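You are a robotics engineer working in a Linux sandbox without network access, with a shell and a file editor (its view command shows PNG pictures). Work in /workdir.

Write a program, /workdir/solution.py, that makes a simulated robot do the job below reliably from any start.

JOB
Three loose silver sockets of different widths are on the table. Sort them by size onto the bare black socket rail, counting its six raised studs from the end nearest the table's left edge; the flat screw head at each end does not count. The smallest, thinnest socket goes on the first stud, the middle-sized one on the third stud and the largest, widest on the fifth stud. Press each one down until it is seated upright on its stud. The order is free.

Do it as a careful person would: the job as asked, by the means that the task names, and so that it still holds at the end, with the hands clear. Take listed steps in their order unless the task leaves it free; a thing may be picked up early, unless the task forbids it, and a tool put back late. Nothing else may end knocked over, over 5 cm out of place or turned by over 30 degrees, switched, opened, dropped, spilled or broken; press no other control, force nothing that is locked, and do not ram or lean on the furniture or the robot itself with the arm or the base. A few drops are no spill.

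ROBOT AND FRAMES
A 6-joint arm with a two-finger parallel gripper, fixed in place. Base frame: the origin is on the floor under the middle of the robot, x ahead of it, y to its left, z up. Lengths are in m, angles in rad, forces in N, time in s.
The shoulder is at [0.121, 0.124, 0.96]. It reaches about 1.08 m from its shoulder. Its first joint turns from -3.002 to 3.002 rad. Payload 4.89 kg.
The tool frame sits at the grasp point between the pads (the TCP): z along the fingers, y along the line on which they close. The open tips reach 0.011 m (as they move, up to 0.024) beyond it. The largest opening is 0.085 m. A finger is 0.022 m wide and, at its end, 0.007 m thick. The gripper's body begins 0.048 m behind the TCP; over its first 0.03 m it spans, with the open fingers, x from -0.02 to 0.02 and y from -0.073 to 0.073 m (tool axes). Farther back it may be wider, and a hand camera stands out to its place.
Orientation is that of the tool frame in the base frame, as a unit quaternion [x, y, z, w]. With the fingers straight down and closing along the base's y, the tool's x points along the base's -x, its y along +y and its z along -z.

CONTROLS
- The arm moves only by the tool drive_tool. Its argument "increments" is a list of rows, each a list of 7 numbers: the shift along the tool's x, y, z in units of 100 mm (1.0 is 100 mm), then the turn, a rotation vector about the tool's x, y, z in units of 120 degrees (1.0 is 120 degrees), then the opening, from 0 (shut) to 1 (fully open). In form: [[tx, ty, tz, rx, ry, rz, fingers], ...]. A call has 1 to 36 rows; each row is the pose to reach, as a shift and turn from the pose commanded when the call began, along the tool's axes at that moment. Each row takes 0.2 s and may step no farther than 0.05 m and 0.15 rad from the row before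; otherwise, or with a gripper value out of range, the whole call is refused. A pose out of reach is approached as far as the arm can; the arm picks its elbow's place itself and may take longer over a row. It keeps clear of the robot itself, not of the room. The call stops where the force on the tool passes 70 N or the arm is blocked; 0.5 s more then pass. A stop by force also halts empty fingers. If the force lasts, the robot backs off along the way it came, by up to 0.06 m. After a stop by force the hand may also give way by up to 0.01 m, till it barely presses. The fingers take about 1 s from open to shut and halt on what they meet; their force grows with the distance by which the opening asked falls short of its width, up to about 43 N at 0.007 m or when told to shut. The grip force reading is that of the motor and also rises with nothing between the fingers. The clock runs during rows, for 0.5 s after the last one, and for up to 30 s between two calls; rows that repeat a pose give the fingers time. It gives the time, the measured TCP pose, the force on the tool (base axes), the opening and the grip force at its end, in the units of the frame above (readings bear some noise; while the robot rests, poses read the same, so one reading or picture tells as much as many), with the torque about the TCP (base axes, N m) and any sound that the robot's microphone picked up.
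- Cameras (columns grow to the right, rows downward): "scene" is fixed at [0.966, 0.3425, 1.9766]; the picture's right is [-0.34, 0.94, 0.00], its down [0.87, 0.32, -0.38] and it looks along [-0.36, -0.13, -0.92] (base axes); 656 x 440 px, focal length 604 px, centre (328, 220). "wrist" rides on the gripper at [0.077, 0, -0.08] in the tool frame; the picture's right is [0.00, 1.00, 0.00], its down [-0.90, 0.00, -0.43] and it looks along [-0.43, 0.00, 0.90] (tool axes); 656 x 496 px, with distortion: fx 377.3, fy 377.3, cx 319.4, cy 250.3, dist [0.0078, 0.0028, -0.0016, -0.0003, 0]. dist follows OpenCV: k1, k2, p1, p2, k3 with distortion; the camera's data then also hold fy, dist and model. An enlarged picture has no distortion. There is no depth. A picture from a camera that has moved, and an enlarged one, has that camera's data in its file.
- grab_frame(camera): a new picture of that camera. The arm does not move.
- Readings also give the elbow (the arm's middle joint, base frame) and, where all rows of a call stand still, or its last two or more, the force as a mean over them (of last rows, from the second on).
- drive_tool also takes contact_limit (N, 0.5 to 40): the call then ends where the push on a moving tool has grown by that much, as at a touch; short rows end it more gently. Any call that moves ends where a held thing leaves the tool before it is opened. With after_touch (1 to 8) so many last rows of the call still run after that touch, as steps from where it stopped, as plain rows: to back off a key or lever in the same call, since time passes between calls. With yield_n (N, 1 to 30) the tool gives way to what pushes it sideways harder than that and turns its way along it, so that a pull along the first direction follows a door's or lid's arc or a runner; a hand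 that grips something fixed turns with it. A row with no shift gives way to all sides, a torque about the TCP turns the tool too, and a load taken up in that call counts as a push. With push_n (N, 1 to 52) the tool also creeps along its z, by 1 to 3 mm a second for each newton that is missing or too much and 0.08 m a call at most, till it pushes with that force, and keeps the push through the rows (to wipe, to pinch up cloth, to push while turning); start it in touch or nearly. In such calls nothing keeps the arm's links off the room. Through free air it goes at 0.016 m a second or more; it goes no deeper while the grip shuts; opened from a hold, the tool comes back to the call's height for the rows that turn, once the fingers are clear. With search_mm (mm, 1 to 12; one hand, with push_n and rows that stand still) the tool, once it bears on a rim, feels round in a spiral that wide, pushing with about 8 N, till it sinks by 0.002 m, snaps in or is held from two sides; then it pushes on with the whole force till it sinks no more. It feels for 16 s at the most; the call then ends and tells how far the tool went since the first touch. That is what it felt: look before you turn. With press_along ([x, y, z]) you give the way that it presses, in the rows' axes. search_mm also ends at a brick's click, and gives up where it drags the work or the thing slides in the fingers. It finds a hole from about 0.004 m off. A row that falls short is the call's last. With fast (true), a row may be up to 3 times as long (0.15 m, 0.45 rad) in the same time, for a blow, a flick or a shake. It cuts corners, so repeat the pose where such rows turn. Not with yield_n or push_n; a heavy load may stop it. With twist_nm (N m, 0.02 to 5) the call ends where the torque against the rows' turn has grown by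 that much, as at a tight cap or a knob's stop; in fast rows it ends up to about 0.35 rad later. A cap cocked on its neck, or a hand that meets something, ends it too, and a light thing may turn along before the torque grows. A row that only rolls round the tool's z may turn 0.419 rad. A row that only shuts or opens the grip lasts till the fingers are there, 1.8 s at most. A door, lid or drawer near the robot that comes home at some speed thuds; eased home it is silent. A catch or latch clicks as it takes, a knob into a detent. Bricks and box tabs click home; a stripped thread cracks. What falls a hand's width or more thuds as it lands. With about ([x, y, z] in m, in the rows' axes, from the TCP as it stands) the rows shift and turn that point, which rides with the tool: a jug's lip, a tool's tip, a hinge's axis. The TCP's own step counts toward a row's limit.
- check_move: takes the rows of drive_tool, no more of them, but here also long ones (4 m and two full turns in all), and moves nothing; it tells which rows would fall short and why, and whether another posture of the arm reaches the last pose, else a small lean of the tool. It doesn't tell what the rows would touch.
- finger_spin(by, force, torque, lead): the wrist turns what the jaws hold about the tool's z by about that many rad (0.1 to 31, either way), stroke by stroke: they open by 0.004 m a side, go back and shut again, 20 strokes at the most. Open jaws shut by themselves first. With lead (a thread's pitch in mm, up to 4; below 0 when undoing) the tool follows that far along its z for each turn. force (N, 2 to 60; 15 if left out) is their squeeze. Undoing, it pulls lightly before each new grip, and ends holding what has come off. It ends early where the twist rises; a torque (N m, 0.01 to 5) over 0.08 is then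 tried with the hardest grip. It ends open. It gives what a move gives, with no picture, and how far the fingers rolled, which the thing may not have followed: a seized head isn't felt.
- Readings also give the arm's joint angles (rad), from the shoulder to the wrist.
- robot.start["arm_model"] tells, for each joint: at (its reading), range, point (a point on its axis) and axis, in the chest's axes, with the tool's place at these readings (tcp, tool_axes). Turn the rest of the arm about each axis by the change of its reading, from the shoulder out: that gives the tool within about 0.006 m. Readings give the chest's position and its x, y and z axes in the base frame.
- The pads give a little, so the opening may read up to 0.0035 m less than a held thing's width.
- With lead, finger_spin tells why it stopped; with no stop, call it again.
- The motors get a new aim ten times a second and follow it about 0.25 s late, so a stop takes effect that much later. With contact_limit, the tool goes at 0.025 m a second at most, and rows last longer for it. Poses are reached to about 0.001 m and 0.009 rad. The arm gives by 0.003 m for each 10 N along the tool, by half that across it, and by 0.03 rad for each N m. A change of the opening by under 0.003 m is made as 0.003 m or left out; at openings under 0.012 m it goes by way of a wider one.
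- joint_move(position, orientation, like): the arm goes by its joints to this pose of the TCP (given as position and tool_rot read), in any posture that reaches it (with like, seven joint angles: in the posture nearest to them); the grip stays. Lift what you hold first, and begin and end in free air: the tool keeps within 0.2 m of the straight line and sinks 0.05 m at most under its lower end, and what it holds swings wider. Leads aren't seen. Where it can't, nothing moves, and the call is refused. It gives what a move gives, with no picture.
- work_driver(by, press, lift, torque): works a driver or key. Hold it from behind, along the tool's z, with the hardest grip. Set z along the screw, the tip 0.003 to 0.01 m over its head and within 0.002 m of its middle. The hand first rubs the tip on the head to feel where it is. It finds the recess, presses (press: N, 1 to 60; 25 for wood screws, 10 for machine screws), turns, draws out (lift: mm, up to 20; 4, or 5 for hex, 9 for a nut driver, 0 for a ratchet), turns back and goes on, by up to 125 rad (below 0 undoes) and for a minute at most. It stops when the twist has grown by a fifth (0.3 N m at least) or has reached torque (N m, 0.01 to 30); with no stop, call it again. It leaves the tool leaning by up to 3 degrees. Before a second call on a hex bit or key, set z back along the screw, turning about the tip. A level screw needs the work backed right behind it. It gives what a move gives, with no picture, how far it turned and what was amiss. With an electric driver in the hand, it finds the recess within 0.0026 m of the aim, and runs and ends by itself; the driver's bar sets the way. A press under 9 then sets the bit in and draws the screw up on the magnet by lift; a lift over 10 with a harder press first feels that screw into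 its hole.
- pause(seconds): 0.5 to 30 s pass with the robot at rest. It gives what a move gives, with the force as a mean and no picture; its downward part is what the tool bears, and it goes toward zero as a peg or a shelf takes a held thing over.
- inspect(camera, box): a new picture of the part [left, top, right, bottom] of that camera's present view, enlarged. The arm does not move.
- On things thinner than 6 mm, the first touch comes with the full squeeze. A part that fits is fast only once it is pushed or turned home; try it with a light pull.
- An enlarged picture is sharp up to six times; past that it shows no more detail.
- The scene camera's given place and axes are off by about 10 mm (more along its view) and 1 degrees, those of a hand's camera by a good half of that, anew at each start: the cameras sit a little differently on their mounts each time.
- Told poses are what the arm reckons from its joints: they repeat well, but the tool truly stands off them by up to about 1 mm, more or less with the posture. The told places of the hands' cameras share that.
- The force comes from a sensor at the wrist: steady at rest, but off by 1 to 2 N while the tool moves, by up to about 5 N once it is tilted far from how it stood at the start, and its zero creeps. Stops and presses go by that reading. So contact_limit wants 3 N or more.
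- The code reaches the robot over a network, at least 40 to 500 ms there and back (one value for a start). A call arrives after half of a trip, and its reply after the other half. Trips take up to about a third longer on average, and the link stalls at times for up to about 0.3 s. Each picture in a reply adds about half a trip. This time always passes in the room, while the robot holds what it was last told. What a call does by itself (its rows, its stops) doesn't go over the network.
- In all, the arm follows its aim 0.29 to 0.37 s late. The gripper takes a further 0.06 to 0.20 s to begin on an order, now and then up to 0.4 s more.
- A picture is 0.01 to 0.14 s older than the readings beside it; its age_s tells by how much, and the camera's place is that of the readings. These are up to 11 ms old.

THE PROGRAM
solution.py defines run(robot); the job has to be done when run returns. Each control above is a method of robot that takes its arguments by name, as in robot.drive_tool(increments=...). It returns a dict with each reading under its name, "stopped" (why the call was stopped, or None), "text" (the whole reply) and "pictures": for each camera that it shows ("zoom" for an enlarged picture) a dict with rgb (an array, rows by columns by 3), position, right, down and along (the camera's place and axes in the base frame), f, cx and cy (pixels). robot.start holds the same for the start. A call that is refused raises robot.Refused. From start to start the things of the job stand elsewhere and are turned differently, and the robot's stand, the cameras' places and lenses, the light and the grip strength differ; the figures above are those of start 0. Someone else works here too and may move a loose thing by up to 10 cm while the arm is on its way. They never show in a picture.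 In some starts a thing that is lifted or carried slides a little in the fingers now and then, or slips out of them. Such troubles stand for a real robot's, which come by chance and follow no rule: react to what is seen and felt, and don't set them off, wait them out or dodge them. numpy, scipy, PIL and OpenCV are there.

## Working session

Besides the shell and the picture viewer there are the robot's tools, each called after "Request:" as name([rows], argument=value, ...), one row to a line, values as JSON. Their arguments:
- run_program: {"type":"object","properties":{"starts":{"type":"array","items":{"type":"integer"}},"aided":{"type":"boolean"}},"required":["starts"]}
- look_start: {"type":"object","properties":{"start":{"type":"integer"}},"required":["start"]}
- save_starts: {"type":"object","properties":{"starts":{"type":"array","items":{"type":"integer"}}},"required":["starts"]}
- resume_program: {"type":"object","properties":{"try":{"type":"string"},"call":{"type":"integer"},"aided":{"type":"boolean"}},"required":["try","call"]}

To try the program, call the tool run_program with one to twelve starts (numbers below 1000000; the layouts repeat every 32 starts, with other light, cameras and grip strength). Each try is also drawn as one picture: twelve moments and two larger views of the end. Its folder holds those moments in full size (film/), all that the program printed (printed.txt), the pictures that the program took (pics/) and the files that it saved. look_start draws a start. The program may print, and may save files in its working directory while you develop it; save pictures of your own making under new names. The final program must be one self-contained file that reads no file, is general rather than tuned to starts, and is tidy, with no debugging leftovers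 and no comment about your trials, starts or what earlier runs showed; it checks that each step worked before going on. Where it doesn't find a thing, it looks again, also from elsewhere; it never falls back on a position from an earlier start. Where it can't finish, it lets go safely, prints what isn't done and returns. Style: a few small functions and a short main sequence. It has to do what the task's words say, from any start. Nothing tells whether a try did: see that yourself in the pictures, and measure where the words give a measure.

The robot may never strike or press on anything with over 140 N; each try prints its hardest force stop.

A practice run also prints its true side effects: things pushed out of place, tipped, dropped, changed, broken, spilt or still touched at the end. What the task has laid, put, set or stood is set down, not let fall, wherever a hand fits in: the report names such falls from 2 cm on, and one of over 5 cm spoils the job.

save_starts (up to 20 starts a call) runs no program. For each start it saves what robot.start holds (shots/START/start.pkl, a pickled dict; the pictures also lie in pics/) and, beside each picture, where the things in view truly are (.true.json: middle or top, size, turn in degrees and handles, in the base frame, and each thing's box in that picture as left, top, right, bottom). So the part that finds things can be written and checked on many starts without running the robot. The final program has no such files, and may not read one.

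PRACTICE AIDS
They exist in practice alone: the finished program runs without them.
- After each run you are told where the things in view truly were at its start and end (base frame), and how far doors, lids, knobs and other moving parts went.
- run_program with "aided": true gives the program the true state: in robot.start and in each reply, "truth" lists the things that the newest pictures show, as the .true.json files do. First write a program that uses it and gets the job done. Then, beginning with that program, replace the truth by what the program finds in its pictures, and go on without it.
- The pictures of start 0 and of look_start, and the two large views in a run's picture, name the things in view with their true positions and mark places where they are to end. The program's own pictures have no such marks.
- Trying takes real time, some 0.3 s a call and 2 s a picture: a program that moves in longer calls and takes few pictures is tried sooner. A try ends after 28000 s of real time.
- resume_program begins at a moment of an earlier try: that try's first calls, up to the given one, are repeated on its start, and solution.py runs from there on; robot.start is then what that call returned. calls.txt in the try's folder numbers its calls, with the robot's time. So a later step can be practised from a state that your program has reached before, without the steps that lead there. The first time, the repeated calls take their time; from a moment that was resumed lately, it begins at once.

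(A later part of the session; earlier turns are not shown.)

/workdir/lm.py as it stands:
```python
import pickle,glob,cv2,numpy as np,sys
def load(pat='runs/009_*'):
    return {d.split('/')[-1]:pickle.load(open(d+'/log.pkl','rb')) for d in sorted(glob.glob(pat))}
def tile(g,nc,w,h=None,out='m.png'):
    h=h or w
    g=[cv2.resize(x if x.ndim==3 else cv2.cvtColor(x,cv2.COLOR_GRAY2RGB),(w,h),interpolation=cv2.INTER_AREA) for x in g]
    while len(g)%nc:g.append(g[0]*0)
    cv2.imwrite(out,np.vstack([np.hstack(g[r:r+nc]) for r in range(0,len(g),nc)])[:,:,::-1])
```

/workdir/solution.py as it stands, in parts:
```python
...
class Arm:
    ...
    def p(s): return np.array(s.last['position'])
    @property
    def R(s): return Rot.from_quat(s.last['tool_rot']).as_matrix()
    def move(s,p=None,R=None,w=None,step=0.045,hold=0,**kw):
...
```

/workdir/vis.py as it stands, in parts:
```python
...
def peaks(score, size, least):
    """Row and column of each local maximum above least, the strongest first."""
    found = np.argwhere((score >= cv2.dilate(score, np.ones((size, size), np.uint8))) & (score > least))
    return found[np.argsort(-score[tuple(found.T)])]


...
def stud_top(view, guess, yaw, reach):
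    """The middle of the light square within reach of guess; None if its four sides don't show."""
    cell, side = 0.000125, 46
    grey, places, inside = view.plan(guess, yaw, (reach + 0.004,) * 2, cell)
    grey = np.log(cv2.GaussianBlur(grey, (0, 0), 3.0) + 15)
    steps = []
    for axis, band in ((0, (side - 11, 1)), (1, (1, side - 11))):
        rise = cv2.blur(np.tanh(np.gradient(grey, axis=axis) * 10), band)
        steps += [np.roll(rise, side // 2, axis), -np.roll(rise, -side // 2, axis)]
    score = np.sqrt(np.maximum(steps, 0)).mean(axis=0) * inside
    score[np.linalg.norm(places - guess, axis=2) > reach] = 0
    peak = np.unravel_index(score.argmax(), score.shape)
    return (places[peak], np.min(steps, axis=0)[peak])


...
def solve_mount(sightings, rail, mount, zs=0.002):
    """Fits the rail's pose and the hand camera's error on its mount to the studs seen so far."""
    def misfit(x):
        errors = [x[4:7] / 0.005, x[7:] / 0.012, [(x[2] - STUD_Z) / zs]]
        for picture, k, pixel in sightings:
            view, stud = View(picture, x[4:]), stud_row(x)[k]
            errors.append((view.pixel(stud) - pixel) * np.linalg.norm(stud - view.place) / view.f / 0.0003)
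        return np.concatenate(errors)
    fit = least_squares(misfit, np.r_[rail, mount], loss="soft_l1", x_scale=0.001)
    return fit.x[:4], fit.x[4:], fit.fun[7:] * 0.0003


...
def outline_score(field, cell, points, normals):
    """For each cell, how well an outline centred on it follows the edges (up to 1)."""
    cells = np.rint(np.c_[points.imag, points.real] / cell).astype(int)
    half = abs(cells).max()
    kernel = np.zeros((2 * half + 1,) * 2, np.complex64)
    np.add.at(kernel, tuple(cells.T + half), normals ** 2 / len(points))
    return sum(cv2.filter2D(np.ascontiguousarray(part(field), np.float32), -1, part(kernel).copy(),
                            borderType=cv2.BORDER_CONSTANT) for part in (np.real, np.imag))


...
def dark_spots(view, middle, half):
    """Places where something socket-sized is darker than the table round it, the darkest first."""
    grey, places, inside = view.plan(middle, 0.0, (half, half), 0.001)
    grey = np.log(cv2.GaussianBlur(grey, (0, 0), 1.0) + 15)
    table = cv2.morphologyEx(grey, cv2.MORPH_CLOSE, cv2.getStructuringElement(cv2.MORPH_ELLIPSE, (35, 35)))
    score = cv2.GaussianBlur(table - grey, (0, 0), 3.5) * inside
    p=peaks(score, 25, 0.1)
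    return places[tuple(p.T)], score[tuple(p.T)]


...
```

View /workdir/m.png

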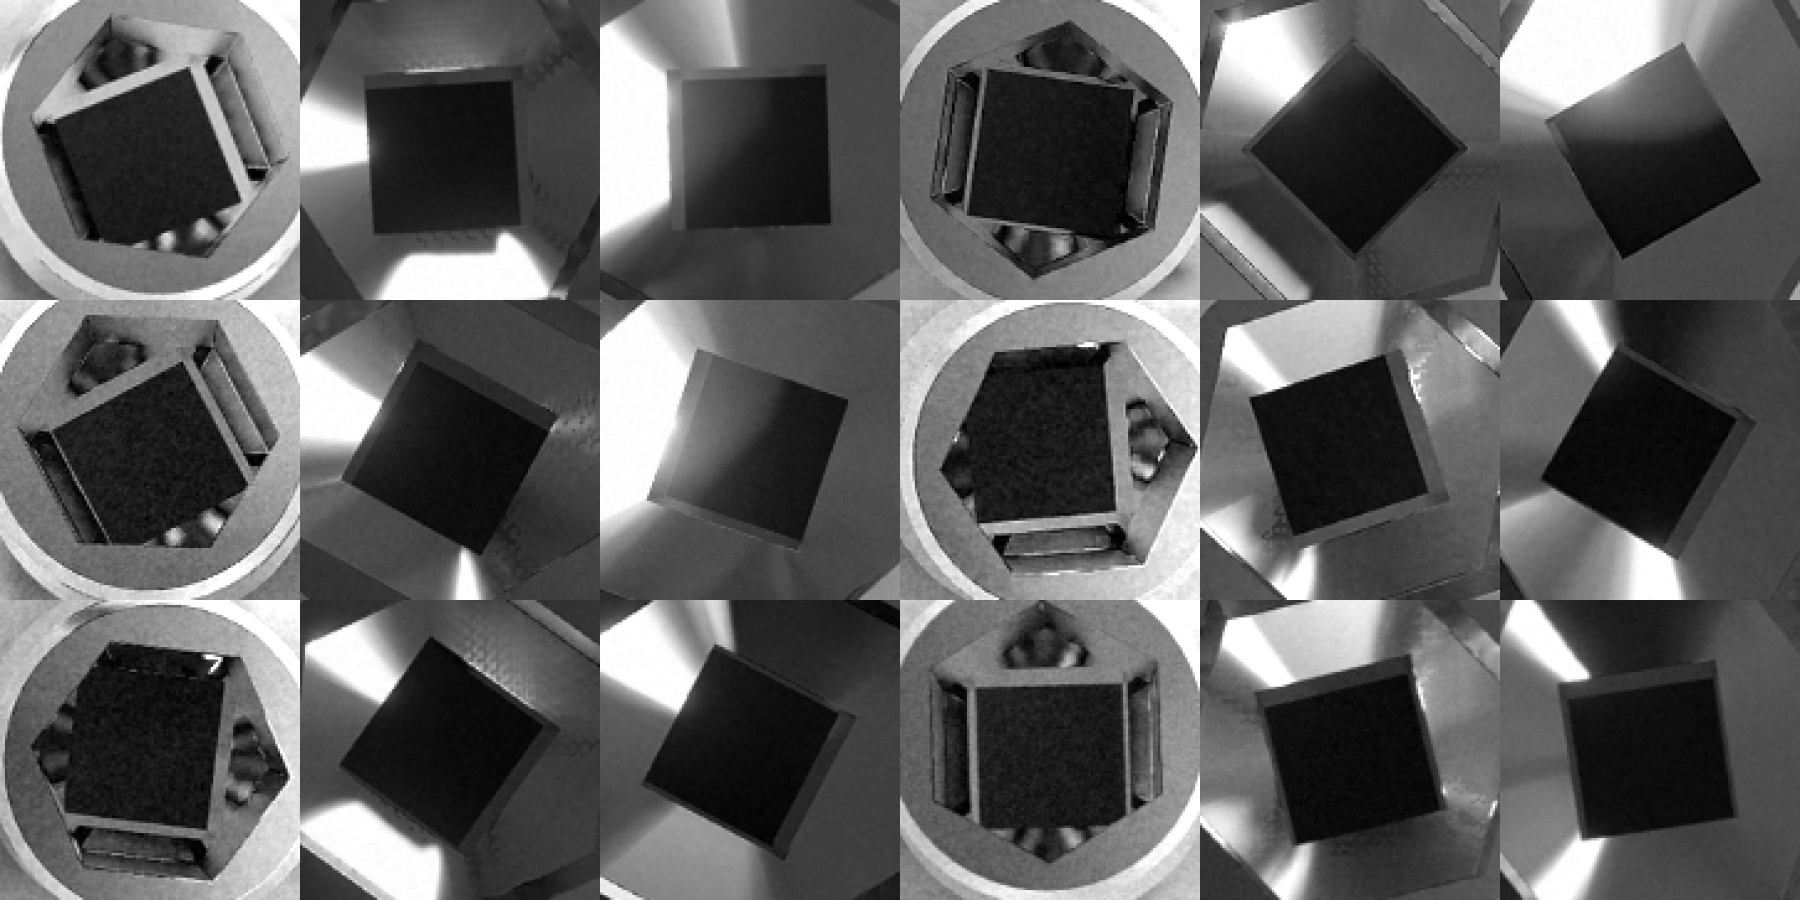

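```bash
cd /workdir && cat t_rail.py && python3 - <<'EOF'
import json,glob,pickle,numpy as np
for i in range(32):
    s=pickle.load(open(f'shots/{i}/start.pkl','rb'))
    t=json.load(open(glob.glob(f'shots/{i}/pics/*scene.true.json')[0]))
    t=t if isinstance(t,list) else t.get('things',t)
    st=[np.array(x['centre']) for x in t if x['name']=='socket stud']
    u=(st[-1]-st[0]);u/=np.linalg.norm(u);v=np.array([-u[1],u[0],0])
    d=np.array(s['position'])-st[0]
    print(i,st[0],round(np.degrees(np.arctan2(u[1],u[0]))),'tcp uv',np.round([d@u,d@v,s['position'][2]],2),np.round(s['pictures']['scene']['position'],2),s['joint angles'][-1], sorted(x['size'][0] for x in t if x['name']=='socket'))
print(s['arm_model'])
EOF
```

```text
from vis import *
import pickle,json,time
from lm import *
for i in range(32):
    s=pickle.load(open(f'shots/{i}/start.pkl','rb'))
    t=[x for x in json.load(open(f'shots/{i}/pics/000_scene.true.json'))['things'] if x['name']=='socket stud']
    a,b=np.array(t[0]['centre']),np.array(t[2]['centre']); mid=a+(b-a)*2.5/4
    v=View(s['pictures']['scene']); t0=time.time()
    m=v.point(v.centre,STUD_Z)
    sc,row=find_stud_row(v,m,0.7);t1=time.time()-t0
    rgb=v.rgb.copy(); cv2.line(rgb,tuple(int(x) for x in v.pixel(a-(b-a)*.2)),tuple(int(x) for x in v.pixel(a+(b-a)*1.45)),(140,140,140),40); v.rgb=rgb
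    s2=find_stud_row(v,m,0.7)[0]
    print(i,round(sc,2),round(s2,2),np.round((row.mean(0)-mid)[:2]*1e3),round(t1,1),end=' | ')
print()
for n,l in load().items():
    t=[x for x in l[0]['truth'] if x['name']=='socket stud']
    a,b=np.array(t[0]['centre']),np.array(t[2]['centre']); mid=a+(b-a)*2.5/4; mid[2]=STUD_Z
    for e in l:
        if e['tag']=='calib':
            sc,row=find_stud_row(View(e['pic']),mid,0.16); print(round(sc,2),row is not None and np.round((row.mean(0)-mid)[:2]*1e3),end=' ')
    print()
0 [0.703 0.446 0.728] -45 tcp uv [ 0.34 -0.47  1.01] [0.97 0.34 1.98] -0.466 [0.014, 0.017, 0.019]
1 [0.232 0.812 0.728] 0 tcp uv [ 0.09 -0.39  1.01] [-0.04  0.68  1.61] 0.737 [0.014, 0.017, 0.019]
2 [0.232 0.762 0.728] 0 tcp uv [-0.39 -0.32  1.01] [0.3  0.68 1.67] 1.756 [0.014, 0.017, 0.019]
3 [0.232 0.762 0.728] 0 tcp uv [-0.48 -0.21  0.93] [0.24 0.34 1.71] 1.864 [0.014, 0.017, 0.019]
4 [0.182 0.762 0.728] 0 tcp uv [ 0.01 -0.25  0.93] [0.13 0.63 1.65] 1.066 [0.014, 0.017, 0.019]
5 [0.232 0.762 0.728] 0 tcp uv [-0.11 -0.24  0.99] [0.36 0.59 1.63] 1.19 [0.014, 0.017, 0.019]
6 [0.282 0.812 0.728] 0 tcp uv [-0.49 -0.3   0.96] [0.03 0.58 1.73] 1.824 [0.014, 0.017, 0.019]
7 [0.232 0.812 0.728] 0 tcp uv [-0.44 -0.31  0.94] [0.03 0.54 1.71] 1.833 [0.014, 0.017, 0.019]
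8 [0.232 0.812 0.728] 0 tcp uv [-0.43 -0.34  0.96] [0.   0.6  1.71] 1.827 [0.014, 0.017, 0.019]
9 [0.282 0.862 0.728] 0 tcp uv [-0.17 -0.38  0.98] [0.18 0.79 1.65] 1.19 [0.014, 0.017, 0.019]
10 [0.738 0.41  0.728] -45 tcp uv [ 0.06 -0.34  1.02] [0.6  0.19 1.67] -0.009 [0.014, 0.017, 0.019]
11 [0.182 0.862 0.728] 0 tcp uv [-0.03 -0.37  0.95] [0.07 0.4  1.55] 1.107 [0.014, 0.017, 0.019]
12 [0.232 0.862 0.728] 0 tcp uv [-0.22 -0.27  0.97] [0.18 0.74 1.64] 1.417 [0.014, 0.017, 0.019]
13 [0.182 0.862 0.728] 0 tcp uv [ 0.09 -0.29  1.03] [-0.05  0.77  1.58] 1.0 [0.014, 0.017, 0.019]
14 [0.232 0.762 0.728] 0 tcp uv [ 0.01 -0.34  0.94] [0.12 0.73 1.57] 0.853 [0.014, 0.017, 0.019]
15 [0.182 0.762 0.728] 0 tcp uv [ 0.   -0.21  0.94] [-0.02  0.49  1.98] 1.112 [0.014, 0.017, 0.019]
16 [0.703 0.445 0.728] -45 tcp uv [ 0.04 -0.3   0.96] [0.26 0.39 1.63] 0.14 [0.014, 0.017, 0.019]
17 [0.282 0.812 0.728] 0 tcp uv [-0.24 -0.18  0.92] [0.14 0.69 1.68] 1.381 [0.014, 0.017, 0.019]
18 [0.282 0.812 0.728] 0 tcp uv [-0.35 -0.28  0.99] [0.34 0.83 1.63] 1.553 [0.014, 0.017, 0.019]
19 [0.232 0.812 0.728] 0 tcp uv [ 0.26 -0.44  0.98] [0.16 0.65 1.66] 0.476 [0.014, 0.017, 0.019]
20 [0.282 0.862 0.728] 0 tcp uv [ 0.12 -0.52  1.01] [0.18 0.89 1.61] 0.515 [0.014, 0.017, 0.019]
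21 [0.738 0.41  0.728] -45 tcp uv [ 0.04 -0.32  0.97] [0.25 0.34 1.62] 0.038 [0.014, 0.017, 0.019]
22 [0.232 0.762 0.728] 0 tcp uv [-0.14 -0.32  1.01] [-0.06  0.72  1.59] 1.185 [0.014, 0.017, 0.019]
23 [0.774 0.445 0.728] -45 tcp uv [-0.36 -0.45  1.02] [0.6  0.51 1.67] 0.878 [0.014, 0.017, 0.019]
24 [0.703 0.445 0.728] -45 tcp uv [ 0.06 -0.29  1.01] [0.41 0.38 1.65] 0.124 [0.014, 0.017, 0.019]
25 [0.282 0.812 0.728] 0 tcp uv [-0.11 -0.27  1.03] [0.36 0.69 1.6 ] 1.127 [0.014, 0.017, 0.019]
26 [0.282 0.812 0.728] 0 tcp uv [ 0.21 -0.43  0.99] [0.22 0.71 1.61] 0.489 [0.014, 0.017, 0.019]
27 [0.232 0.762 0.728] 0 tcp uv [-0.1  -0.29  1.02] [-0.09  0.7   1.59] 1.131 [0.014, 0.017, 0.019]
28 [0.182 0.862 0.728] 0 tcp uv [-0.42 -0.28  0.99] [0.08 0.84 1.68] 1.834 [0.014, 0.017, 0.019]
29 [0.282 0.812 0.728] 0 tcp uv [-0.42 -0.38  0.99] [0.26 0.82 1.66] 1.716 [0.014, 0.017, 0.019]
30 [0.232 0.862 0.728] 0 tcp uv [-0.21 -0.31  0.94] [0.24 0.69 1.65] 1.391 [0.014, 0.017, 0.019]
31 [0.232 0.812 0.728] 0 tcp uv [ 0.13 -0.53  0.98] [0.03 0.64 1.63] 0.421 [0.014, 0.017, 0.019]
{'at': [0.4208, -0.16511, 0.0, 2.16002, 1.99421, 1.57027, 0.42062], 'range': [[-2.96706, 2.96706], [-1.65806, 1.95477], [0.0, 0.0], [0.03491, 2.86234], [-1.15192, 4.76475], [-2.96706, 2.96706], [-3.05433, 3.05433]], 'point': [[0.06, 0.0, 0.0], [0.0036, 0.126, 0.0], [0.0036, 0.126, 0.0], [-0.0066, -0.0221, 0.4192], [0.3195, 0.1238, 0.2579], [0.2676, 0.2397, 0.2579], [0.3588, 0.2806, 0.1578]], 'axis': [[0.0, 0.0, 1.0], [-0.4085, 0.9128, 0.0], [0.0, 0.0, 0.0], [-0.4085, 0.9128, 0.0], [0.4085, -0.9128, 0.0], [-0.9128, -0.4085, 0.0007], [-0.0009, 0.0002, -1.0]], 'slides': [False, False, False, False, False, False, False], 'tcp': [0.3587, 0.2806, 0.0158], 'tool_axes': [[-1.0, -0.0002, 0.0009], [-0.0002, 1.0, 0.0002], [-0.0009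, 0.0002, -1.0]]}
```

```bash
cd /workdir && cat > src.py <<'EOF'
"""Sorts three loose sockets by size onto the first, third and fifth stud of a socket rail."""
from collections import namedtuple

import cv2
import numpy as np
from scipy.optimize import least_squares
from scipy.spatial.transform import Rotation

UP = np.array([0.0, 0.0, 1.0])
QUARTER = np.pi / 2
TABLE_Z = 0.720
SEAT_Z = TABLE_Z + 0.009                    # foot of a seated socket
STUD_Z = TABLE_Z + 0.015                    # top of a stud
PITCH = 0.033                               # from stud to stud
STUDS = (0, 2, 4)                           # for the small, middle and large socket
LENGTH, FOOT_RADIUS, SQUARE = 0.025, 0.00675, 0.0066
SIZES = np.arange(7, 17) * 0.001 + 0.0003   # across the flats of a socket's mouth
SURE = 0.56                                 # least score of a socket's mouth
WIDEST, TIPS = 0.085, 0.024                 # largest opening; shut fingertips beyond the TCP
GRIP = 0.0095                               # a held socket's mouth beyond the TCP
CARRY_Z = TABLE_Z + 0.067                   # of the TCP: a held socket clears a standing one

Mouth = namedtuple("Mouth", "score place flats turn")


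class Trouble(Exception):
    """A step did not work."""


class Socket:
    """A socket's size, its stud, and where its mouth was last seen."""

    def __init__(self, mouth, stud):
        self.flats, self.place, self.stud = mouth.flats, mouth.place, stud
        self.width = 2 * rim_radius(self.flats) + 0.001
        self.seated = False


class Rail:
    """The studs, from the robot's left to its right; yaw points across the rail, away from the robot."""

    def __init__(self, pose):
        self.studs = pose[:3] + np.outer(np.arange(6) * PITCH, heading(pose[3]))
        self.middle, self.yaw = self.studs.mean(axis=0), pose[3] + QUARTER

    def at(self, right, behind, z):
        return level(self.middle + right * heading(self.yaw - QUARTER) + behind * heading(self.yaw), z)

    def behind(self, point):
        return (point - self.middle) @ heading(self.yaw)


# ---------------------------------------------------------------- geometry

def heading(yaw):
    return np.array([np.cos(yaw), np.sin(yaw), 0.0])


def level(point, z):
    return np.array([point[0], point[1], z])


def turned(rotation_vector):
    return Rotation.from_rotvec(rotation_vector).as_matrix()


def down(yaw):
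    """Tool axes with the fingers down and the hand camera looking towards yaw."""
    return turned(yaw * UP) @ np.diag([-1.0, 1.0, -1.0])


def wrap(angle, period):
    return (angle + period / 2) % period - period / 2


def rim_radius(flats):
    return flats / np.sqrt(3) + 0.00095


def polygon(flats, turn, sides):
    """Points on a regular polygon's sides, and their normals, as complex numbers."""
    normals = np.repeat(np.exp(1j * (turn + np.arange(sides) * 2 * np.pi / sides)), 10)
    along = 0.86 * np.tan(np.pi / sides) * np.tile(np.linspace(-1, 1, 10), sides)
    return flats / 2 * normals * (1 + 1j * along), normals


def circle(radius):
    normals = np.exp(2j * np.pi * np.arange(60) / 60)
    return radius * normals, normals


# ---------------------------------------------------------------- pictures

class View:
    """A picture with its camera, corrected by the camera's shift and turn on its mount."""

    def __init__(self, picture, mount=np.zeros(6)):
        told = np.array([picture["right"], picture["down"], picture["along"]]).T
        self.picture = picture
        self.place, self.axes = picture["position"] + told @ mount[:3], told @ turned(mount[3:])
        self.f, self.centre = picture["f"], np.array([picture["cx"], picture["cy"]])

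    def grey(self):
        return self.picture["rgb"].mean(axis=2, dtype=np.float32)

    def pixel(self, points):
        seen = (points - self.place) @ self.axes
        return self.centre + self.f * seen[..., :2] / np.maximum(seen[..., 2:], 1e-6)

    def point(self, pixel, z):
        ray = self.axes @ np.append((pixel - self.centre) / self.f, 1.0)
        return self.place + ray * (z - self.place[2]) / ray[2]

    def plan(self, middle, half, cell, yaw=0.0):
        """The level square round middle as seen from above: grey values, places, and which are in view."""
        steps = np.arange(-round(half / cell), round(half / cell) + 1) * cell
        places = middle + steps[None, :, None] * heading(yaw) + steps[:, None, None] * heading(yaw + QUARTER)
        grey, pixels = self.grey(), self.pixel(places).astype(np.float32)
        inside = cv2.remap(np.ones_like(grey), pixels, None, cv2.INTER_LINEAR) > 0.99
        return cv2.remap(grey, pixels, None, cv2.INTER_LINEAR, borderMode=cv2.BORDER_REPLICATE), places, inside


def brightness(grey, blur):
    return np.log(cv2.GaussianBlur(grey, (0, 0), blur) + 15)


def disc(size):
    return cv2.getStructuringElement(cv2.MORPH_ELLIPSE, (size, size))


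def peaks(score, size, least):
    """Row and column of each local maximum above least, the strongest first."""
    found = np.argwhere((score >= cv2.dilate(score, np.ones((size, size), np.uint8))) & (score > least))
    return found[np.argsort(-score[tuple(found.T)])]


def edge_field(grey, blur, spread=1):
    """Edges as complex numbers of twice their angle, sized against the strongest edge within spread."""
    dy, dx = np.gradient(cv2.GaussianBlur(np.log(grey + 15), (0, 0), blur))
    slope = (dx + 1j * dy) * blur
    strongest = cv2.dilate(abs(slope).astype(np.float32), np.ones((spread, spread), np.uint8))
    return slope * slope / (strongest ** 2 + 0.02 ** 2)


def outline_score(field, cell, points, normals):
    """For each cell, how well an outline centred on it follows the edges (up to 1)."""
    cells = np.rint(np.c_[points.imag, points.real] / cell).astype(int)
    half = abs(cells).max()
    kernel = np.zeros((2 * half + 1,) * 2, np.complex64)
    np.add.at(kernel, tuple(cells.T + half), normals ** 2 / len(points))
    return sum(cv2.filter2D(np.ascontiguousarray(part(field), np.float32), -1, part(kernel).copy(),
                            borderType=cv2.BORDER_CONSTANT) for part in (np.real, np.imag))


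def edge_match(view, field, points, tangents):
    """How well the picture's edges follow each of these points in space along its tangent."""
    pixels = view.pixel(points)
    way = (view.pixel(points + 1e-4 * tangents) - pixels) @ [1, 1j]
    real, imag = (cv2.remap(part(field).astype(np.float32), pixels.astype(np.float32), None, cv2.INTER_LINEAR)
                  for part in (np.real, np.imag))
    return -np.real((real - 1j * imag) * (way / abs(way)) ** 2)


def climb(score, start, spread, rounds):
    """A local maximum of score, which takes a batch of guesses: (value, place)."""
    random = np.random.default_rng(0)
    for k in range(rounds):
        guesses = start + np.vstack([0 * spread, random.normal(size=(200, len(start))) * spread * 0.9 ** k])
        values = score(guesses)
        start = guesses[values.argmax()]
    return values.max(), start


def find_stud_row(view, middle, half):
    """Six evenly spaced light spots on a dark bar, as a rail's pose; None if there are none."""
    cell = 0.001
    grey, places, inside = view.plan(middle, half, cell)
    light = brightness(grey, 1.0)
    spot = cv2.GaussianBlur(light - cv2.morphologyEx(light, cv2.MORPH_OPEN, disc(13)), (0, 0), 2.0) * inside
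    spots, spot = peaks(spot, 11, 0.15)[:600], cv2.dilate(spot, np.ones((3, 3), np.uint8))

    def read(image, cells):
        return image[tuple(np.clip(np.rint(cells).astype(int), 0, len(image) - 1).T)]

    best, pose = 0.17, None
    for first in spots:
        for last in spots[abs(np.linalg.norm(spots - first, axis=1) * cell / (5 * PITCH) - 1) < 0.07]:
            line, side = np.linspace(first, last, 11), (last - first)[::-1] * [1, -1] * 0.022 / (5 * PITCH)
            beside = min(np.median(read(light, line + side)), np.median(read(light, line - side)))
            score = min(read(spot, line[::2]).min(), beside - read(light, line[1::2]).max())
            left, right = places[tuple(first)], places[tuple(last)]
            if score > best and np.cross(right, left)[2] > 0:
                yaw = np.arctan2(*(right - left)[1::-1])
                best, pose = score, np.append((left + right) / 2 - 2.5 * PITCH * heading(yaw), yaw)
    return pose


def find_stud(view, guess, yaw, reach):
    """The middle of the light square within reach of guess; None if its four sides don't show."""
    cell, side = 0.000125, 46
    grey, places, inside = view.plan(guess, reach + 0.004, cell, yaw)
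    sides = []
    for axis, band in ((0, (side - 11, 1)), (1, (1, side - 11))):
        rise = cv2.blur(np.tanh(np.gradient(brightness(grey, 3.0), axis=axis) * 10), band)
        sides += [np.roll(rise, side // 2, axis), -np.roll(rise, -side // 2, axis)]
    score = np.sqrt(np.maximum(sides, 0)).mean(axis=0) * inside * (np.linalg.norm(places - guess, axis=2) <= reach)
    peak = np.unravel_index(score.argmax(), score.shape)
    return places[peak] if np.min(sides, axis=0)[peak] > 0.15 and score[peak] > 0 else None


def dark_spots(view, middle, half):
    """Places where something socket-sized is darker than the table round it, the darkest first."""
    grey, places, inside = view.plan(middle, half, 0.001)
    light = brightness(grey, 1.0)
    score = cv2.GaussianBlur(cv2.morphologyEx(light, cv2.MORPH_CLOSE, disc(35)) - light, (0, 0), 3.5)
    return places[tuple(peaks(score * inside, 25, 0.25).T)]


def find_mouth(view, guess, reach, sizes, cell=0.0002):
    """The best hexagon in a ring within reach of guess and at its height."""
    grey, places, inside = view.plan(guess, reach + 0.012, cell)
    field, within = edge_field(grey, 1.0) * inside, np.linalg.norm(places - guess, axis=2) <= reach
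    turns, mouths = np.radians(np.arange(0, 60, 5)), []
    for flats in sizes:
        ring = outline_score(field, cell, *circle(rim_radius(flats)))
        sides = np.array([outline_score(field, cell, *polygon(flats, turn, 6)) for turn in turns])
        score = (2 * sides - np.roll(sides, 6, axis=0) + ring) / 3 * within
        peak = np.unravel_index(score.argmax(), score.shape)
        mouths.append(Mouth(score[peak], places[peak[1:]], flats, turns[peak[0]]))
    return max(mouths, key=lambda mouth: mouth.score)


def find_square(view, mouth):
    """The turn of the square hole, seen from straight above; two of its sides run along the hexagon's."""
    cell, middle = 0.0001, mouth.place - 0.02 * UP
    grey, places, _ = view.plan(middle, 0.006, cell)
    field, within = edge_field(grey, 1.2), np.linalg.norm(places - middle, axis=2) < 0.0006
    return max(mouth.turn + np.arange(3) * np.pi / 3,
               key=lambda turn: outline_score(field, cell, *polygon(SQUARE, turn, 4))[within].max())


def find_held(view, axes, guess, flats):
    """A held socket's pose, from its mouth and the near edge of its foot: (score, foot, axes)."""
    def spatial(numbers):
        return np.c_[numbers.real, numbers.imag, np.zeros(len(numbers))]

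    mouth = find_mouth(view, guess, 0.012, [0.95 * flats, flats])
    (sides, across), (ring, outward) = polygon(flats, mouth.turn, 6), circle(rim_radius(flats))
    near = np.exp(1j * (np.arctan2(axes[1, 0], axes[0, 0]) + np.linspace(-0.9, 0.9, 30)))
    points = np.vstack([spatial(sides), spatial(ring), spatial(near * FOOT_RADIUS) - LENGTH * UP])
    tangents = spatial(1j * np.concatenate([across, outward, near]))
    ray = (mouth.place - view.place) / np.linalg.norm(mouth.place - view.place)
    shifts = np.array([axes[:, 1], np.cross(axes[:, 1], ray), ray])

    def pose(x):
        tilt = turned(x[:, 3:4] * axes[:, 1] + x[:, 4:5] * axes[:, 0])
        return mouth.place + x[:, :3] @ shifts, tilt @ turned(x[:, 5:] * UP)

    def scorer(field):
        def score(x):
            top, turn = pose(x)
            turn = turn.transpose(0, 2, 1)
            return edge_match(view, field, top[:, None] + points @ turn, tangents @ turn).mean(axis=1)
        return score

    coarse, fine = scorer(edge_field(view.grey(), 2.5, 9)), scorer(edge_field(view.grey(), 1.2, 5))
    grid = np.array([[0, 0, depth, tilt, 0, 0]
                     for depth in np.arange(-0.004, 0.013, 0.001) for tilt in np.arange(-0.6, 0.6, 0.03)])
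    spread = np.array([0.0002, 0.0002, 0.001, 0.03, 0.015, 0.04])
    score, x = max((climb(fine, climb(coarse, x, spread, 15)[1], spread / 2, 30)
                    for x in grid[np.argsort(-coarse(grid))[:4]]), key=lambda fit: fit[0])
    top, turn = (part[0] for part in pose(x[None]))
    return score, top - LENGTH * turn[:, 2], turn @ turned(mouth.turn * UP)


def fit_rail(sightings, pose, mount):
    """Fits the rail's pose and the hand camera's error on its mount to the studs seen so far."""
    def misfit(x):
        errors = [x[4:7] / 0.005, x[7:] / 0.012, [(x[2] - STUD_Z) / 0.0005]]
        for picture, k, pixel in sightings:
            view, stud = View(picture, x[4:]), Rail(x).studs[k]
            errors.append((view.pixel(stud) - pixel) * np.linalg.norm(stud - view.place) / view.f / 0.0003)
        return np.concatenate(errors)

    fit = least_squares(misfit, np.r_[pose, mount], loss="soft_l1", x_scale=0.001)
    return fit.x[:4], fit.x[4:]


# ---------------------------------------------------------------- the arm

class Arm:
    """Straight moves to poses in the base frame, and pictures from the hand camera."""

    def __init__(self, robot):
        self.robot, self.opening, self.mount = robot, WIDEST, np.zeros(6)
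        self.note(robot.start)
        self.lens = View(robot.start["pictures"]["wrist"])
        self.eye, self.eye_axes = self.axes.T @ (self.lens.place - self.place), self.axes.T @ self.lens.axes

    def note(self, reading):
        self.reading, self.place = reading, np.array(reading["position"])
        self.axes = Rotation.from_quat(reading["tool_rot"]).as_matrix()

    def move(self, place=None, axes=None, opening=None, step=0.045, rest=1, **options):
        """One call of drive_tool; returns whether it ran to its end."""
        shift = np.zeros(3) if place is None else self.axes.T @ (place - self.place)
        turn = np.zeros(3) if axes is None else Rotation.from_matrix(self.axes.T @ axes).as_rotvec()
        self.opening = self.opening if opening is None else opening
        count = int(np.clip(np.ceil(max(np.linalg.norm(shift) / step, np.linalg.norm(turn) / 0.14)), 1, 36 - rest))
        whole = np.r_[shift / 0.1, turn / np.radians(120)]
        rows = [[*(whole * min(k / count, 1)).tolist(), self.opening / WIDEST] for k in range(1, count + rest + 1)]
        self.note(self.robot.drive_tool(increments=rows, **options))
        return not self.reading["stopped"]

    def go(self, place, axes=None, within=0.003, **options):
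        """A move through free air, repeated till the TCP is within this much of place."""
        for _ in range(3):
            if not self.move(place, axes, **options):
                raise Trouble("a move was stopped: " + self.reading["stopped"])
            if np.linalg.norm(self.place - place) < within:
                return
        if np.linalg.norm(self.place - place) > 0.003:
            raise Trouble("a pose is out of reach")

    def lower(self, z, step=0.002):
        """Straight down to z, or to the first touch."""
        self.move(level(self.place, z), step=step, rest=0, contact_limit=5)

    def rise(self, z):
        if self.place[2] < z - 0.002:
            self.move(level(self.place, z), step=0.015)

    def holds(self):
        return self.opening == 0 and self.reading["width"] > 0.005

    def aim(self, point, yaw, distance):
        """Puts point into the middle of the hand camera's view, at this distance."""
        self.move(point - down(yaw) @ (distance * self.eye_axes[:, 2] + self.eye), down(yaw))

    def look(self, point=None, half=55):
        """The hand camera's whole view, or so many pixels round point, enlarged."""
        size = np.array(self.lens.picture["rgb"].shape[1::-1])
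        box = np.r_[0, 0, size]
        if point is not None:
            seen = self.eye_axes.T @ (self.axes.T @ (point - self.place) - self.eye)
            middle = np.clip(self.lens.centre + self.lens.f * seen[:2] / seen[2], half, size - half)
            box = np.r_[middle - half, middle + half]
        reply = self.robot.inspect(camera="wrist", box=box.astype(int).tolist())
        return View(reply["pictures"]["zoom"], self.mount)


# ---------------------------------------------------------------- finding things

def spot_rail(arm):
    """The rail's rough pose from the scene camera, with the arm moved aside if it hides the rail."""
    picture = arm.robot.start["pictures"]["scene"]
    for swing in (0.0, 0.4, -0.8):
        if swing:
            arm.move(turned(swing * UP) @ arm.place * [0.85, 0.85, 1.05])
            picture = arm.robot.grab_frame(camera="scene")["pictures"]["scene"]
        view = View(picture)
        pose = find_stud_row(view, view.point(view.centre, STUD_Z), 0.7)
        if pose is not None:
            return pose
    raise Trouble("the rail is not in sight")


def measure_rail(arm, pose):
    """Measures the rail from several sides, and with it how the hand camera sits on its mount."""
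    for distance in (0.27, 0.31, 0.24):
        arm.aim(Rail(pose).middle, Rail(pose).yaw, distance)
        view = arm.look()
        seen = find_stud_row(view, Rail(pose).middle, 0.16)
        if seen is not None:
            break
    else:
        raise Trouble("the hand camera does not see the rail")
    pose, sightings = seen, []
    for turn, distance in ((0.0, None), (0.8, 0.21), (-0.8, 0.21), (0.0, 0.16)):
        rail = Rail(pose)
        if distance:
            arm.aim(rail.middle, rail.yaw + turn, distance)
            view = arm.look()
        tops = [find_stud(view, stud, rail.yaw, 0.011) for stud in rail.studs]
        sightings += [(view.picture, k, view.pixel(top)) for k, top in enumerate(tops) if top is not None]
        pose, arm.mount = fit_rail(sightings, pose, arm.mount)
    if len(sightings) < 12:
        raise Trouble("too few studs were seen")
    return Rail(pose)


def survey(arm, rail):
    """Looks over the table from one place after another; yields an enlarged view of each dark spot."""
    for right, behind, z, turn in ((-0.12, -0.23, 1.03, 0.0), (0.03, -0.12, 0.96, 0.5), (-0.25, -0.12, 0.96, -0.3),
                                   (-0.02, -0.30, 0.98, 0.0), (-0.25, -0.30, 0.98, 0.0)):
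        arm.rise(CARRY_Z + 0.02)
        arm.move(rail.at(right, behind, z), down(rail.yaw + turn), opening=WIDEST)
        spots = dark_spots(arm.look(), level(arm.place, TABLE_Z + LENGTH), 0.4)
        for spot in sorted(spots[:14], key=lambda spot: rail.behind(spot) > -0.025):
            yield arm.look(spot), spot


def find_sockets(arm, rail):
    """The three sockets, each with its stud."""
    mouths = {}
    for view, spot in survey(arm, rail):
        mouth = find_mouth(view, spot, 0.03, SIZES, 0.00025)
        if mouth.score > SURE:
            mouths[mouth.flats] = mouth
        if len(mouths) == len(STUDS):
            return [Socket(mouths[flats], stud) for flats, stud in zip(sorted(mouths), STUDS)]
    raise Trouble(f"only {len(mouths)} of the sockets were found")


def find_again(arm, rail, socket):
    """Looks for a socket that is no longer where it was."""
    for view, spot in survey(arm, rail):
        mouth = find_mouth(view, spot, 0.03, SIZES, 0.00025)
        if mouth.score > SURE and abs(mouth.flats - socket.flats) < 0.0005:
            socket.place = mouth.place
            return
    raise Trouble("the socket was not found again")


def see(arm, socket, place, reach):
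    """A view of the socket's mouth within reach of place, and the mouth; None for it if it isn't there."""
    view = arm.look(place)
    mouth = find_mouth(view, place, reach, [socket.flats])
    return view, mouth if mouth.score > SURE - 0.06 else None


# ---------------------------------------------------------------- handling a socket

def pick(arm, rail, socket):
    """Takes the socket by its top, the fingers square to its hole; returns its hexagon's turn in the hand."""
    for _ in range(4):
        yaw = rail.yaw - QUARTER * (rail.behind(socket.place) > -0.1)
        arm.rise(CARRY_Z + 0.015)
        arm.go(socket.place + 0.06 * UP - down(yaw) @ level(arm.eye, 0), down(yaw), opening=socket.width + 0.02)
        view, mouth = see(arm, socket, socket.place, 0.012)
        if mouth:
            yaw = rail.yaw + wrap(find_square(view, mouth) - rail.yaw, QUARTER)
            arm.go(mouth.place + 0.04 * UP, down(yaw))
            _, mouth = see(arm, socket, mouth.place, 0.005)
        if mouth:
            break
        find_again(arm, rail, socket)
    else:
        raise Trouble("the socket is not where it was seen")
    socket.place = mouth.place
    arm.go(mouth.place + 0.03 * UP, down(yaw), within=0.001)
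    arm.lower(mouth.place[2] + GRIP, step=0.004)
    if arm.place[2] > mouth.place[2] + GRIP + 0.002:
        raise Trouble("something is in the fingers' way")
    arm.move(opening=0, rest=2)
    if abs(arm.reading["width"] - socket.width) > 0.002:
        raise Trouble("the grip missed")
    arm.go(level(arm.place, CARRY_Z), step=0.015)
    return mouth.turn - yaw


def line_up(arm, rail, socket, turn):
    """Sets the held socket upright and square just over its stud; returns its foot's depth under the TCP."""
    stud = rail.studs[socket.stud]
    for _ in range(3):
        arm.go(level(stud + 0.005 * heading(rail.yaw), CARRY_Z), down(rail.yaw), step=0.02)
        view = arm.look(arm.place - 0.025 * UP, 75)
        score, foot, axes = find_held(view, arm.axes, arm.place - GRIP * UP, socket.flats)
        top = find_stud(view, stud, rail.yaw, 0.004)
        if score > 0.35:
            break
    else:
        raise Trouble("the socket cannot be made out in the fingers")
    tilt = np.cross(axes[:, 2], UP)
    if np.linalg.norm(tilt) > 0.17:
        raise Trouble("the socket has tipped in the fingers")
    spin = wrap(rail.yaw + turn - np.arctan2(axes[1, 0], axes[0, 0]), np.pi / 3)
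    fix = turned(spin * UP) @ turned(tilt * (np.linalg.norm(tilt) > 0.035))
    offset = fix @ (arm.place - foot)
    arm.go((stud if top is None else top) + 0.005 * UP + offset, fix @ arm.axes, within=0.0005, step=0.01)
    return offset[2]


def put_on(arm, rail, socket, turn):
    """Brings the held socket in from the rail's front, lowers it over its stud and lets go."""
    stud = rail.studs[socket.stud]
    arm.go(level(stud - 0.045 * heading(rail.yaw), CARRY_Z), down(rail.yaw), step=0.025)
    for _ in range(3):
        depth = line_up(arm, rail, socket, turn)
        arm.lower(SEAT_Z + depth - 0.001)
        if not arm.holds():
            raise Trouble("the socket slipped out")
        if arm.place[2] - depth < STUD_Z - 0.0025:
            arm.move(opening=socket.width + 0.014, rest=2)
            socket.place = level(stud, SEAT_Z + LENGTH)
            return
        arm.rise(CARRY_Z)
    raise Trouble("the socket does not go over its stud")


def press(arm, rail, socket):
    """Presses the socket down with the shut fingertips, harder each time, till it snaps home."""
    top = level(rail.studs[socket.stud], SEAT_Z + LENGTH)
    arm.rise(top[2] + 0.037)
    arm.go(top + 0.037 * UP, down(rail.yaw))
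    _, mouth = see(arm, socket, top + 0.001 * UP, 0.004)
    if not mouth:
        raise Trouble("the socket is not standing on its stud")
    arm.move(opening=0)
    arm.go(mouth.place + (TIPS + 0.005) * UP, down(rail.yaw), within=0.0007)
    arm.lower(top[2] + TIPS - 0.004)
    if abs(arm.place[2] - TIPS - top[2]) > 0.0035:
        raise Trouble("the socket's top is not at the height of a socket on a stud")
    for force in (15, 25, 35, 43, 48):
        pushed = arm.move(rest=6, push_n=force)
        socket.seated = "snap" in str(arm.reading.get("heard"))
        if socket.seated or not pushed:
            break
    arm.move(arm.place + 0.045 * UP, step=0.01)
    if not socket.seated:
        raise Trouble("the socket did not snap home")


def let_go(arm, socket):
    """Sets a held socket down where it was taken from, and draws the open hand up."""
    if arm.holds():
        arm.rise(CARRY_Z)
        arm.move(level(socket.place, CARRY_Z), step=0.025)
        arm.lower(socket.place[2], step=0.003)
    arm.move(opening=socket.width + 0.02, rest=2)
    arm.rise(CARRY_Z + 0.02)


def seat(arm, rail, socket):
    """One attempt at a socket, ending with an empty hand."""
    try:
        put_on(arm, rail, socket, pick(arm, rail, socket))
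        press(arm, rail, socket)
    except Trouble as trouble:
        print(f"Stud {socket.stud + 1}: {trouble}.")
        let_go(arm, socket)


def check(arm, rail, sockets):
    """Looks whether the sockets stand on their studs."""
    arm.rise(CARRY_Z + 0.02)
    arm.move(opening=WIDEST)
    arm.aim(rail.middle, rail.yaw, 0.22)
    for socket in sockets:
        top = level(rail.studs[socket.stud], SEAT_Z + LENGTH)
        socket.seated = socket.seated and see(arm, socket, top, 0.003)[1] is not None


def run(robot):
    arm, sockets = Arm(robot), []
    try:
        rail = measure_rail(arm, spot_rail(arm))
        sockets = find_sockets(arm, rail)
        for _ in range(6):
            for socket in sockets:
                if not socket.seated:
                    seat(arm, rail, socket)
            check(arm, rail, sockets)
            if all(socket.seated for socket in sockets):
                print("All three sockets are seated.")
                return
    except (Trouble, robot.Refused) as trouble:
        print(f"Stopped: {trouble}.")
    done = [socket.stud for socket in sockets if socket.seated]
    print("Not done: the sockets for studs", [stud + 1 for stud in STUDS if stud not in done])
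EOF
cat > dbg.py <<'EOF'


# ---- practice-only tracing
import pickle as _pickle, time as _time
_LOG = []; _OUT = []; _ST = {}
def _say(*a):
    _OUT.append(' '.join(str(x) for x in a))
def _r(x, n=4):
    return None if x is None else np.round(x, n).tolist()
def _wrap(name, show):
    f = globals()[name]
    def g(*a, **k):
        r = f(*a, **k); _say('  ', name, show(r, a)); return r
    globals()[name] = g
_wrap('find_mouth', lambda r, a: f'{r.score:.2f} {_r(r.place)} {r.flats*1e3:.1f} turn {np.degrees(r.turn):.0f} off {_r((r.place-a[1])[:2]*1e3,1)}')
_wrap('find_square', lambda r, a: f'{np.degrees(r):.0f}')
_wrap('find_held', lambda r, a: f'{r[0]:.2f} foot-tcp {_r(a[1].T@(r[1]-_ST["arm"].place)*1e3,1)} tilt {_r(np.degrees(a[1].T@r[2][:,2])[:2],1)}')
_wrap('fit_rail', lambda r, a: f'{len(a[0])} {_r(r[0])} {_r(r[1][:3]*1e3,1)} {_r(np.degrees(r[1][3:]),2)}')
_wrap('find_stud_row', lambda r, a: _r(r))
_fs = find_stud
def find_stud(view, guess, yaw, reach):
    r = _fs(view, guess, yaw, reach)
    if reach < 0.01: _say('   find_stud', None if r is None else _r((r - guess)[:2] * 1e3, 1))
    return r
def _enter(name):
    f = globals()[name]
    def g(*a, **k):
        _ST['tag'] = name; _say(name, [getattr(x, 'stud') for x in a if isinstance(x, Socket)]); return f(*a, **k)
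    globals()[name] = g
for _n in _TRACED: _enter(_n)
_mv = Arm.move
def _move(self, *a, **k):
    _ST['arm'] = self; r = _mv(self, *a, **k); x = self.reading; _ST['n'] = _ST.get('n', 0) + 1
    _say('     #%d' % _ST['n'], x['time_s'], x['position'], x['wrist_force'], x['width'], {q: k[q] for q in k if q in ('push_n', 'contact_limit')} or '', x.get('heard', ''), (x['stopped'] or '')[:110])
    return r
Arm.move = _move
_lk = Arm.look
def _look(self, *a, **k):
    v = _lk(self, *a, **k); _ST['n'] = _ST.get('n', 0) + 1
    _say('     #%d look' % _ST['n'], len(_LOG), _ST.get('truth', ''))
    pic = dict(v.picture); pic['rgb'] = cv2.imencode('.png', pic['rgb'])[1]
    _LOG.append(dict(tag=_ST.get('tag'), pic=pic, mount=self.mount, p=self.place, R=self.axes, args=a, truth=_ST.get('full')))
    return v
Arm.look = _look
_run = run
def run(robot):
    insp = robot.inspect
    class Proxy:
        def __getattr__(s, n): return getattr(robot, n)
        def inspect(s, **k):
            r = insp(**k)
            if 'truth' in r:
                _ST['full'] = r['truth']; _ST['truth'] = [(t['size'][0], t['centre'], t['yaw'], t['tilt']) for t in r['truth'] if t['name'] == 'socket']
            return r
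    import builtins
    def pr(*a): _say('PRINT', *a); builtins.print(*a)
    globals()['print'] = pr
    try: _run(Proxy())
    finally:
        open('trace.txt', 'w').write('\n'.join(_OUT)); _pickle.dump(_LOG, open('log.pkl', 'wb'))
EOF
cat > build.sh <<'EOF'
#!/bin/bash
cd /workdir
{ cat src.py; echo; echo "_TRACED = [n for n in ('spot_rail','measure_rail','find_sockets','find_again','pick','line_up','put_on','press','let_go','check','stand_up','set_down','pick_lying') if n in globals()]"; cat dbg.py; } > solution.py
python3 -c "import solution"
EOF
chmod +x build.sh && ./build.sh && python3 - <<'EOF'
import sys; sys.path.insert(0,'/workdir')
from src import *
import pickle,json
for i in range(32):
    s=pickle.load(open(f'/workdir/shots/{i}/start.pkl','rb'))
    t=[x for x in json.load(open(f'/workdir/shots/{i}/pics/000_scene.true.json'))['things'] if x['name']=='socket stud']
    v=View(s['pictures']['scene']); p=find_stud_row(v,v.point(v.centre,STUD_Z),0.7)
    print(i,np.round((p[:2]-t[0]['centre'][:2])*1e3),round(np.degrees(p[3])),end=' | ')
EOF
```

```text
0 [-19.   6.] -45 | 1 [ 10. -11.] 0 | 2 [-8.  3.] -1 | 3 [-5. -3.] 0 | 4 [ 14. -22.] 0 | 5 [-9. -9.] 0 | 6 [-0.  2.] -1 | 7 [ 7. -1.] 0 | 8 [-7.  5.] 1 | 9 [-4.  8.] 0 | 10 [10. 14.] -46 | 11 [7. 6.] 0 | 12 [-12.   2.] -1 | 13 [-23. -15.] 1 | 14 [ -7. -11.] -1 | 15 [-0.  3.] 0 | 16 [ 27. -12.] -46 | 17 [-14.   6.] 0 | 18 [ 5. -5.] 0 | 19 [-11. -13.] -1 | 20 [-7. -1.] 0 | 21 [-7.  5.] -45 | 22 [18.  7.] 0 | 23 [-3.  5.] -45 | 24 [-15.   6.] -45 | 25 [ 0. -8.] 0 | 26 [-2. -3.] 0 | 27 [ 5. 16.] 0 | 28 [-18.  -1.] -1 | 29 [14. -7.] 0 | 30 [-7.  0.] 0 | 31 [ 5. 12.] 1 | 
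```

Request:
run_program(starts=[6,7])

```text
start 6: the program ran to its end; ended at 166 s after 91 calls; force stops 0; side effects: none; picture: runs/010_start6/film.png
truly, at the start (base frame, m): socket middle [0.126, 0.593, 0.732], turned 21.0 degrees; socket stud middle [0.282, 0.812, 0.728], turned 0.0 degrees; socket middle [0.071, 0.668, 0.732], turned -101.0 degrees; socket stud middle [0.348, 0.812, 0.728], turned 0.0 degrees; socket middle [0.335, 0.63, 0.732], turned -104.0 degrees; socket stud middle [0.414, 0.812, 0.728], turned 0.0 degrees
truly, at the end (base frame, m): socket middle [0.282, 0.812, 0.742], turned 0.0 degrees; socket stud middle [0.282, 0.812, 0.728], turned 0.0 degrees; socket middle [0.348, 0.812, 0.742], turned -90.0 degrees; socket stud middle [0.348, 0.812, 0.728], turned 0.0 degrees; socket middle [0.414, 0.812, 0.742], turned -90.0 degrees; socket stud middle [0.414, 0.812, 0.728], turned 0.0 degrees; bolt middle [0.405, 0.884, 0.729], turned 35.0 degrees; bolt middle [0.33, 0.884, 0.729], turned 10.0 degrees; air valve lever middle [0.303, 0.93, 0.927], turned to 0.0 degrees (shut 0.0, open 90.0); nut middle [0.49, 0.814, 0.724], turned 0.0 degrees; nut middle [0.518, 0.82, 0.724], turned 25.0 degrees; nut middle [0.546, 0.826, 0.724], turned 50.0 degrees; air line plug middle [0.505, 0.916, 0.726], turned 0.0 degrees; pressure knob middle [0.22, 0.977, 0.962], turned to 135.0 degrees (shut 0.0, open 270.0); spanner middle [0.13, 0.83, 0.724], turned 8.0 degrees; spanner middle [0.12, 0.775, 0.723], turned 3.0 degrees
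truly, parts that move: air valve lever turns from 0 (shut) to 90 (open) degrees: 0 at the start, 0 to 0 on the way, 0 at the end; pressure knob turns from 0 (shut) to 270 (open) degrees: 135 at the start, 135 to 135 on the way, 135 at the end; compressor switch turns from 0 (shut) to 90 (open) degrees: 0 at the start, 0 to 0 on the way, 0 at the end; safety valve ring slides from 0 (shut) to 8 (open) mm: -0 at the start, -0 to -0 on the way, -0 at the end; drain cock turns from 0 (shut) to 90 (open) degrees: 0 at the start, 0 to 0 on the way, 0 at the end
All three sockets are seated.

start 7: the program ran to its end; ended at 1376 s after 777 calls; force stops 0; side effects: none; picture: runs/010_start7/film.png
truly, at the start (base frame, m): socket middle [0.189, 0.608, 0.732], turned 125.0 degrees; socket stud middle [0.232, 0.812, 0.728], turned 0.0 degrees; socket middle [0.088, 0.713, 0.732], turned 82.0 degrees; socket stud middle [0.298, 0.812, 0.728], turned 0.0 degrees; socket middle [0.228, 0.63, 0.732], turned -76.0 degrees; socket stud middle [0.364, 0.812, 0.728], turned 0.0 degrees
truly, at the end (base frame, m): socket middle [0.298, 0.812, 0.742], turned 90.0 degrees; socket stud middle [0.232, 0.812, 0.728], turned 0.0 degrees; socket middle [0.364, 0.812, 0.742], turned 90.0 degrees; socket stud middle [0.298, 0.812, 0.728], turned 0.0 degrees; socket middle [0.228, 0.63, 0.732], turned -76.0 degrees; socket stud middle [0.364, 0.812, 0.728], turned 0.0 degrees; bolt middle [0.331, 0.865, 0.729], turned 10.0 degrees; air valve lever middle [0.253, 0.93, 0.927], turned to 0.0 degrees (shut 0.0, open 90.0); bolt middle [0.406, 0.865, 0.729], turned 35.0 degrees; nut middle [0.491, 0.795, 0.724], turned 0.0 degrees; air line plug middle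 [0.455, 0.916, 0.726], turned 0.0 degrees; nut middle [0.519, 0.801, 0.724], turned 25.0 degrees; pressure knob middle [0.17, 0.977, 0.962], turned to 135.0 degrees (shut 0.0, open 270.0); spanner middle [0.08, 0.83, 0.724], turned 8.0 degrees; hex key middle [0.52, 0.93, 0.722], turned -50.0 degrees; spanner middle [0.07, 0.775, 0.723], turned 3.0 degrees
truly, parts that move: air valve lever turns from 0 (shut) to 90 (open) degrees: 0 at the start, 0 to 0 on the way, 0 at the end; pressure knob turns from 0 (shut) to 270 (open) degrees: 135 at the start, 135 to 135 on the way, 135 at the end; compressor switch turns from 0 (shut) to 90 (open) degrees: 0 at the start, 0 to 0 on the way, 0 at the end; safety valve ring slides from 0 (shut) to 8 (open) mm: -0 at the start, -0 to -0 on the way, -0 at the end; drain cock turns from 0 (shut) to 90 (open) degrees: 0 at the start, 0 to 0 on the way, 0 at the end
Stud 1: the socket was not found again.
Stud 1: the socket is not where it was seen.
Stud 1: the socket was not found again.
Stud 1: the socket is not where it was seen.
Stud 1: the socket was not found again.
Stud 1: the socket was not found again.
Not done: the sockets for studs [1]
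```

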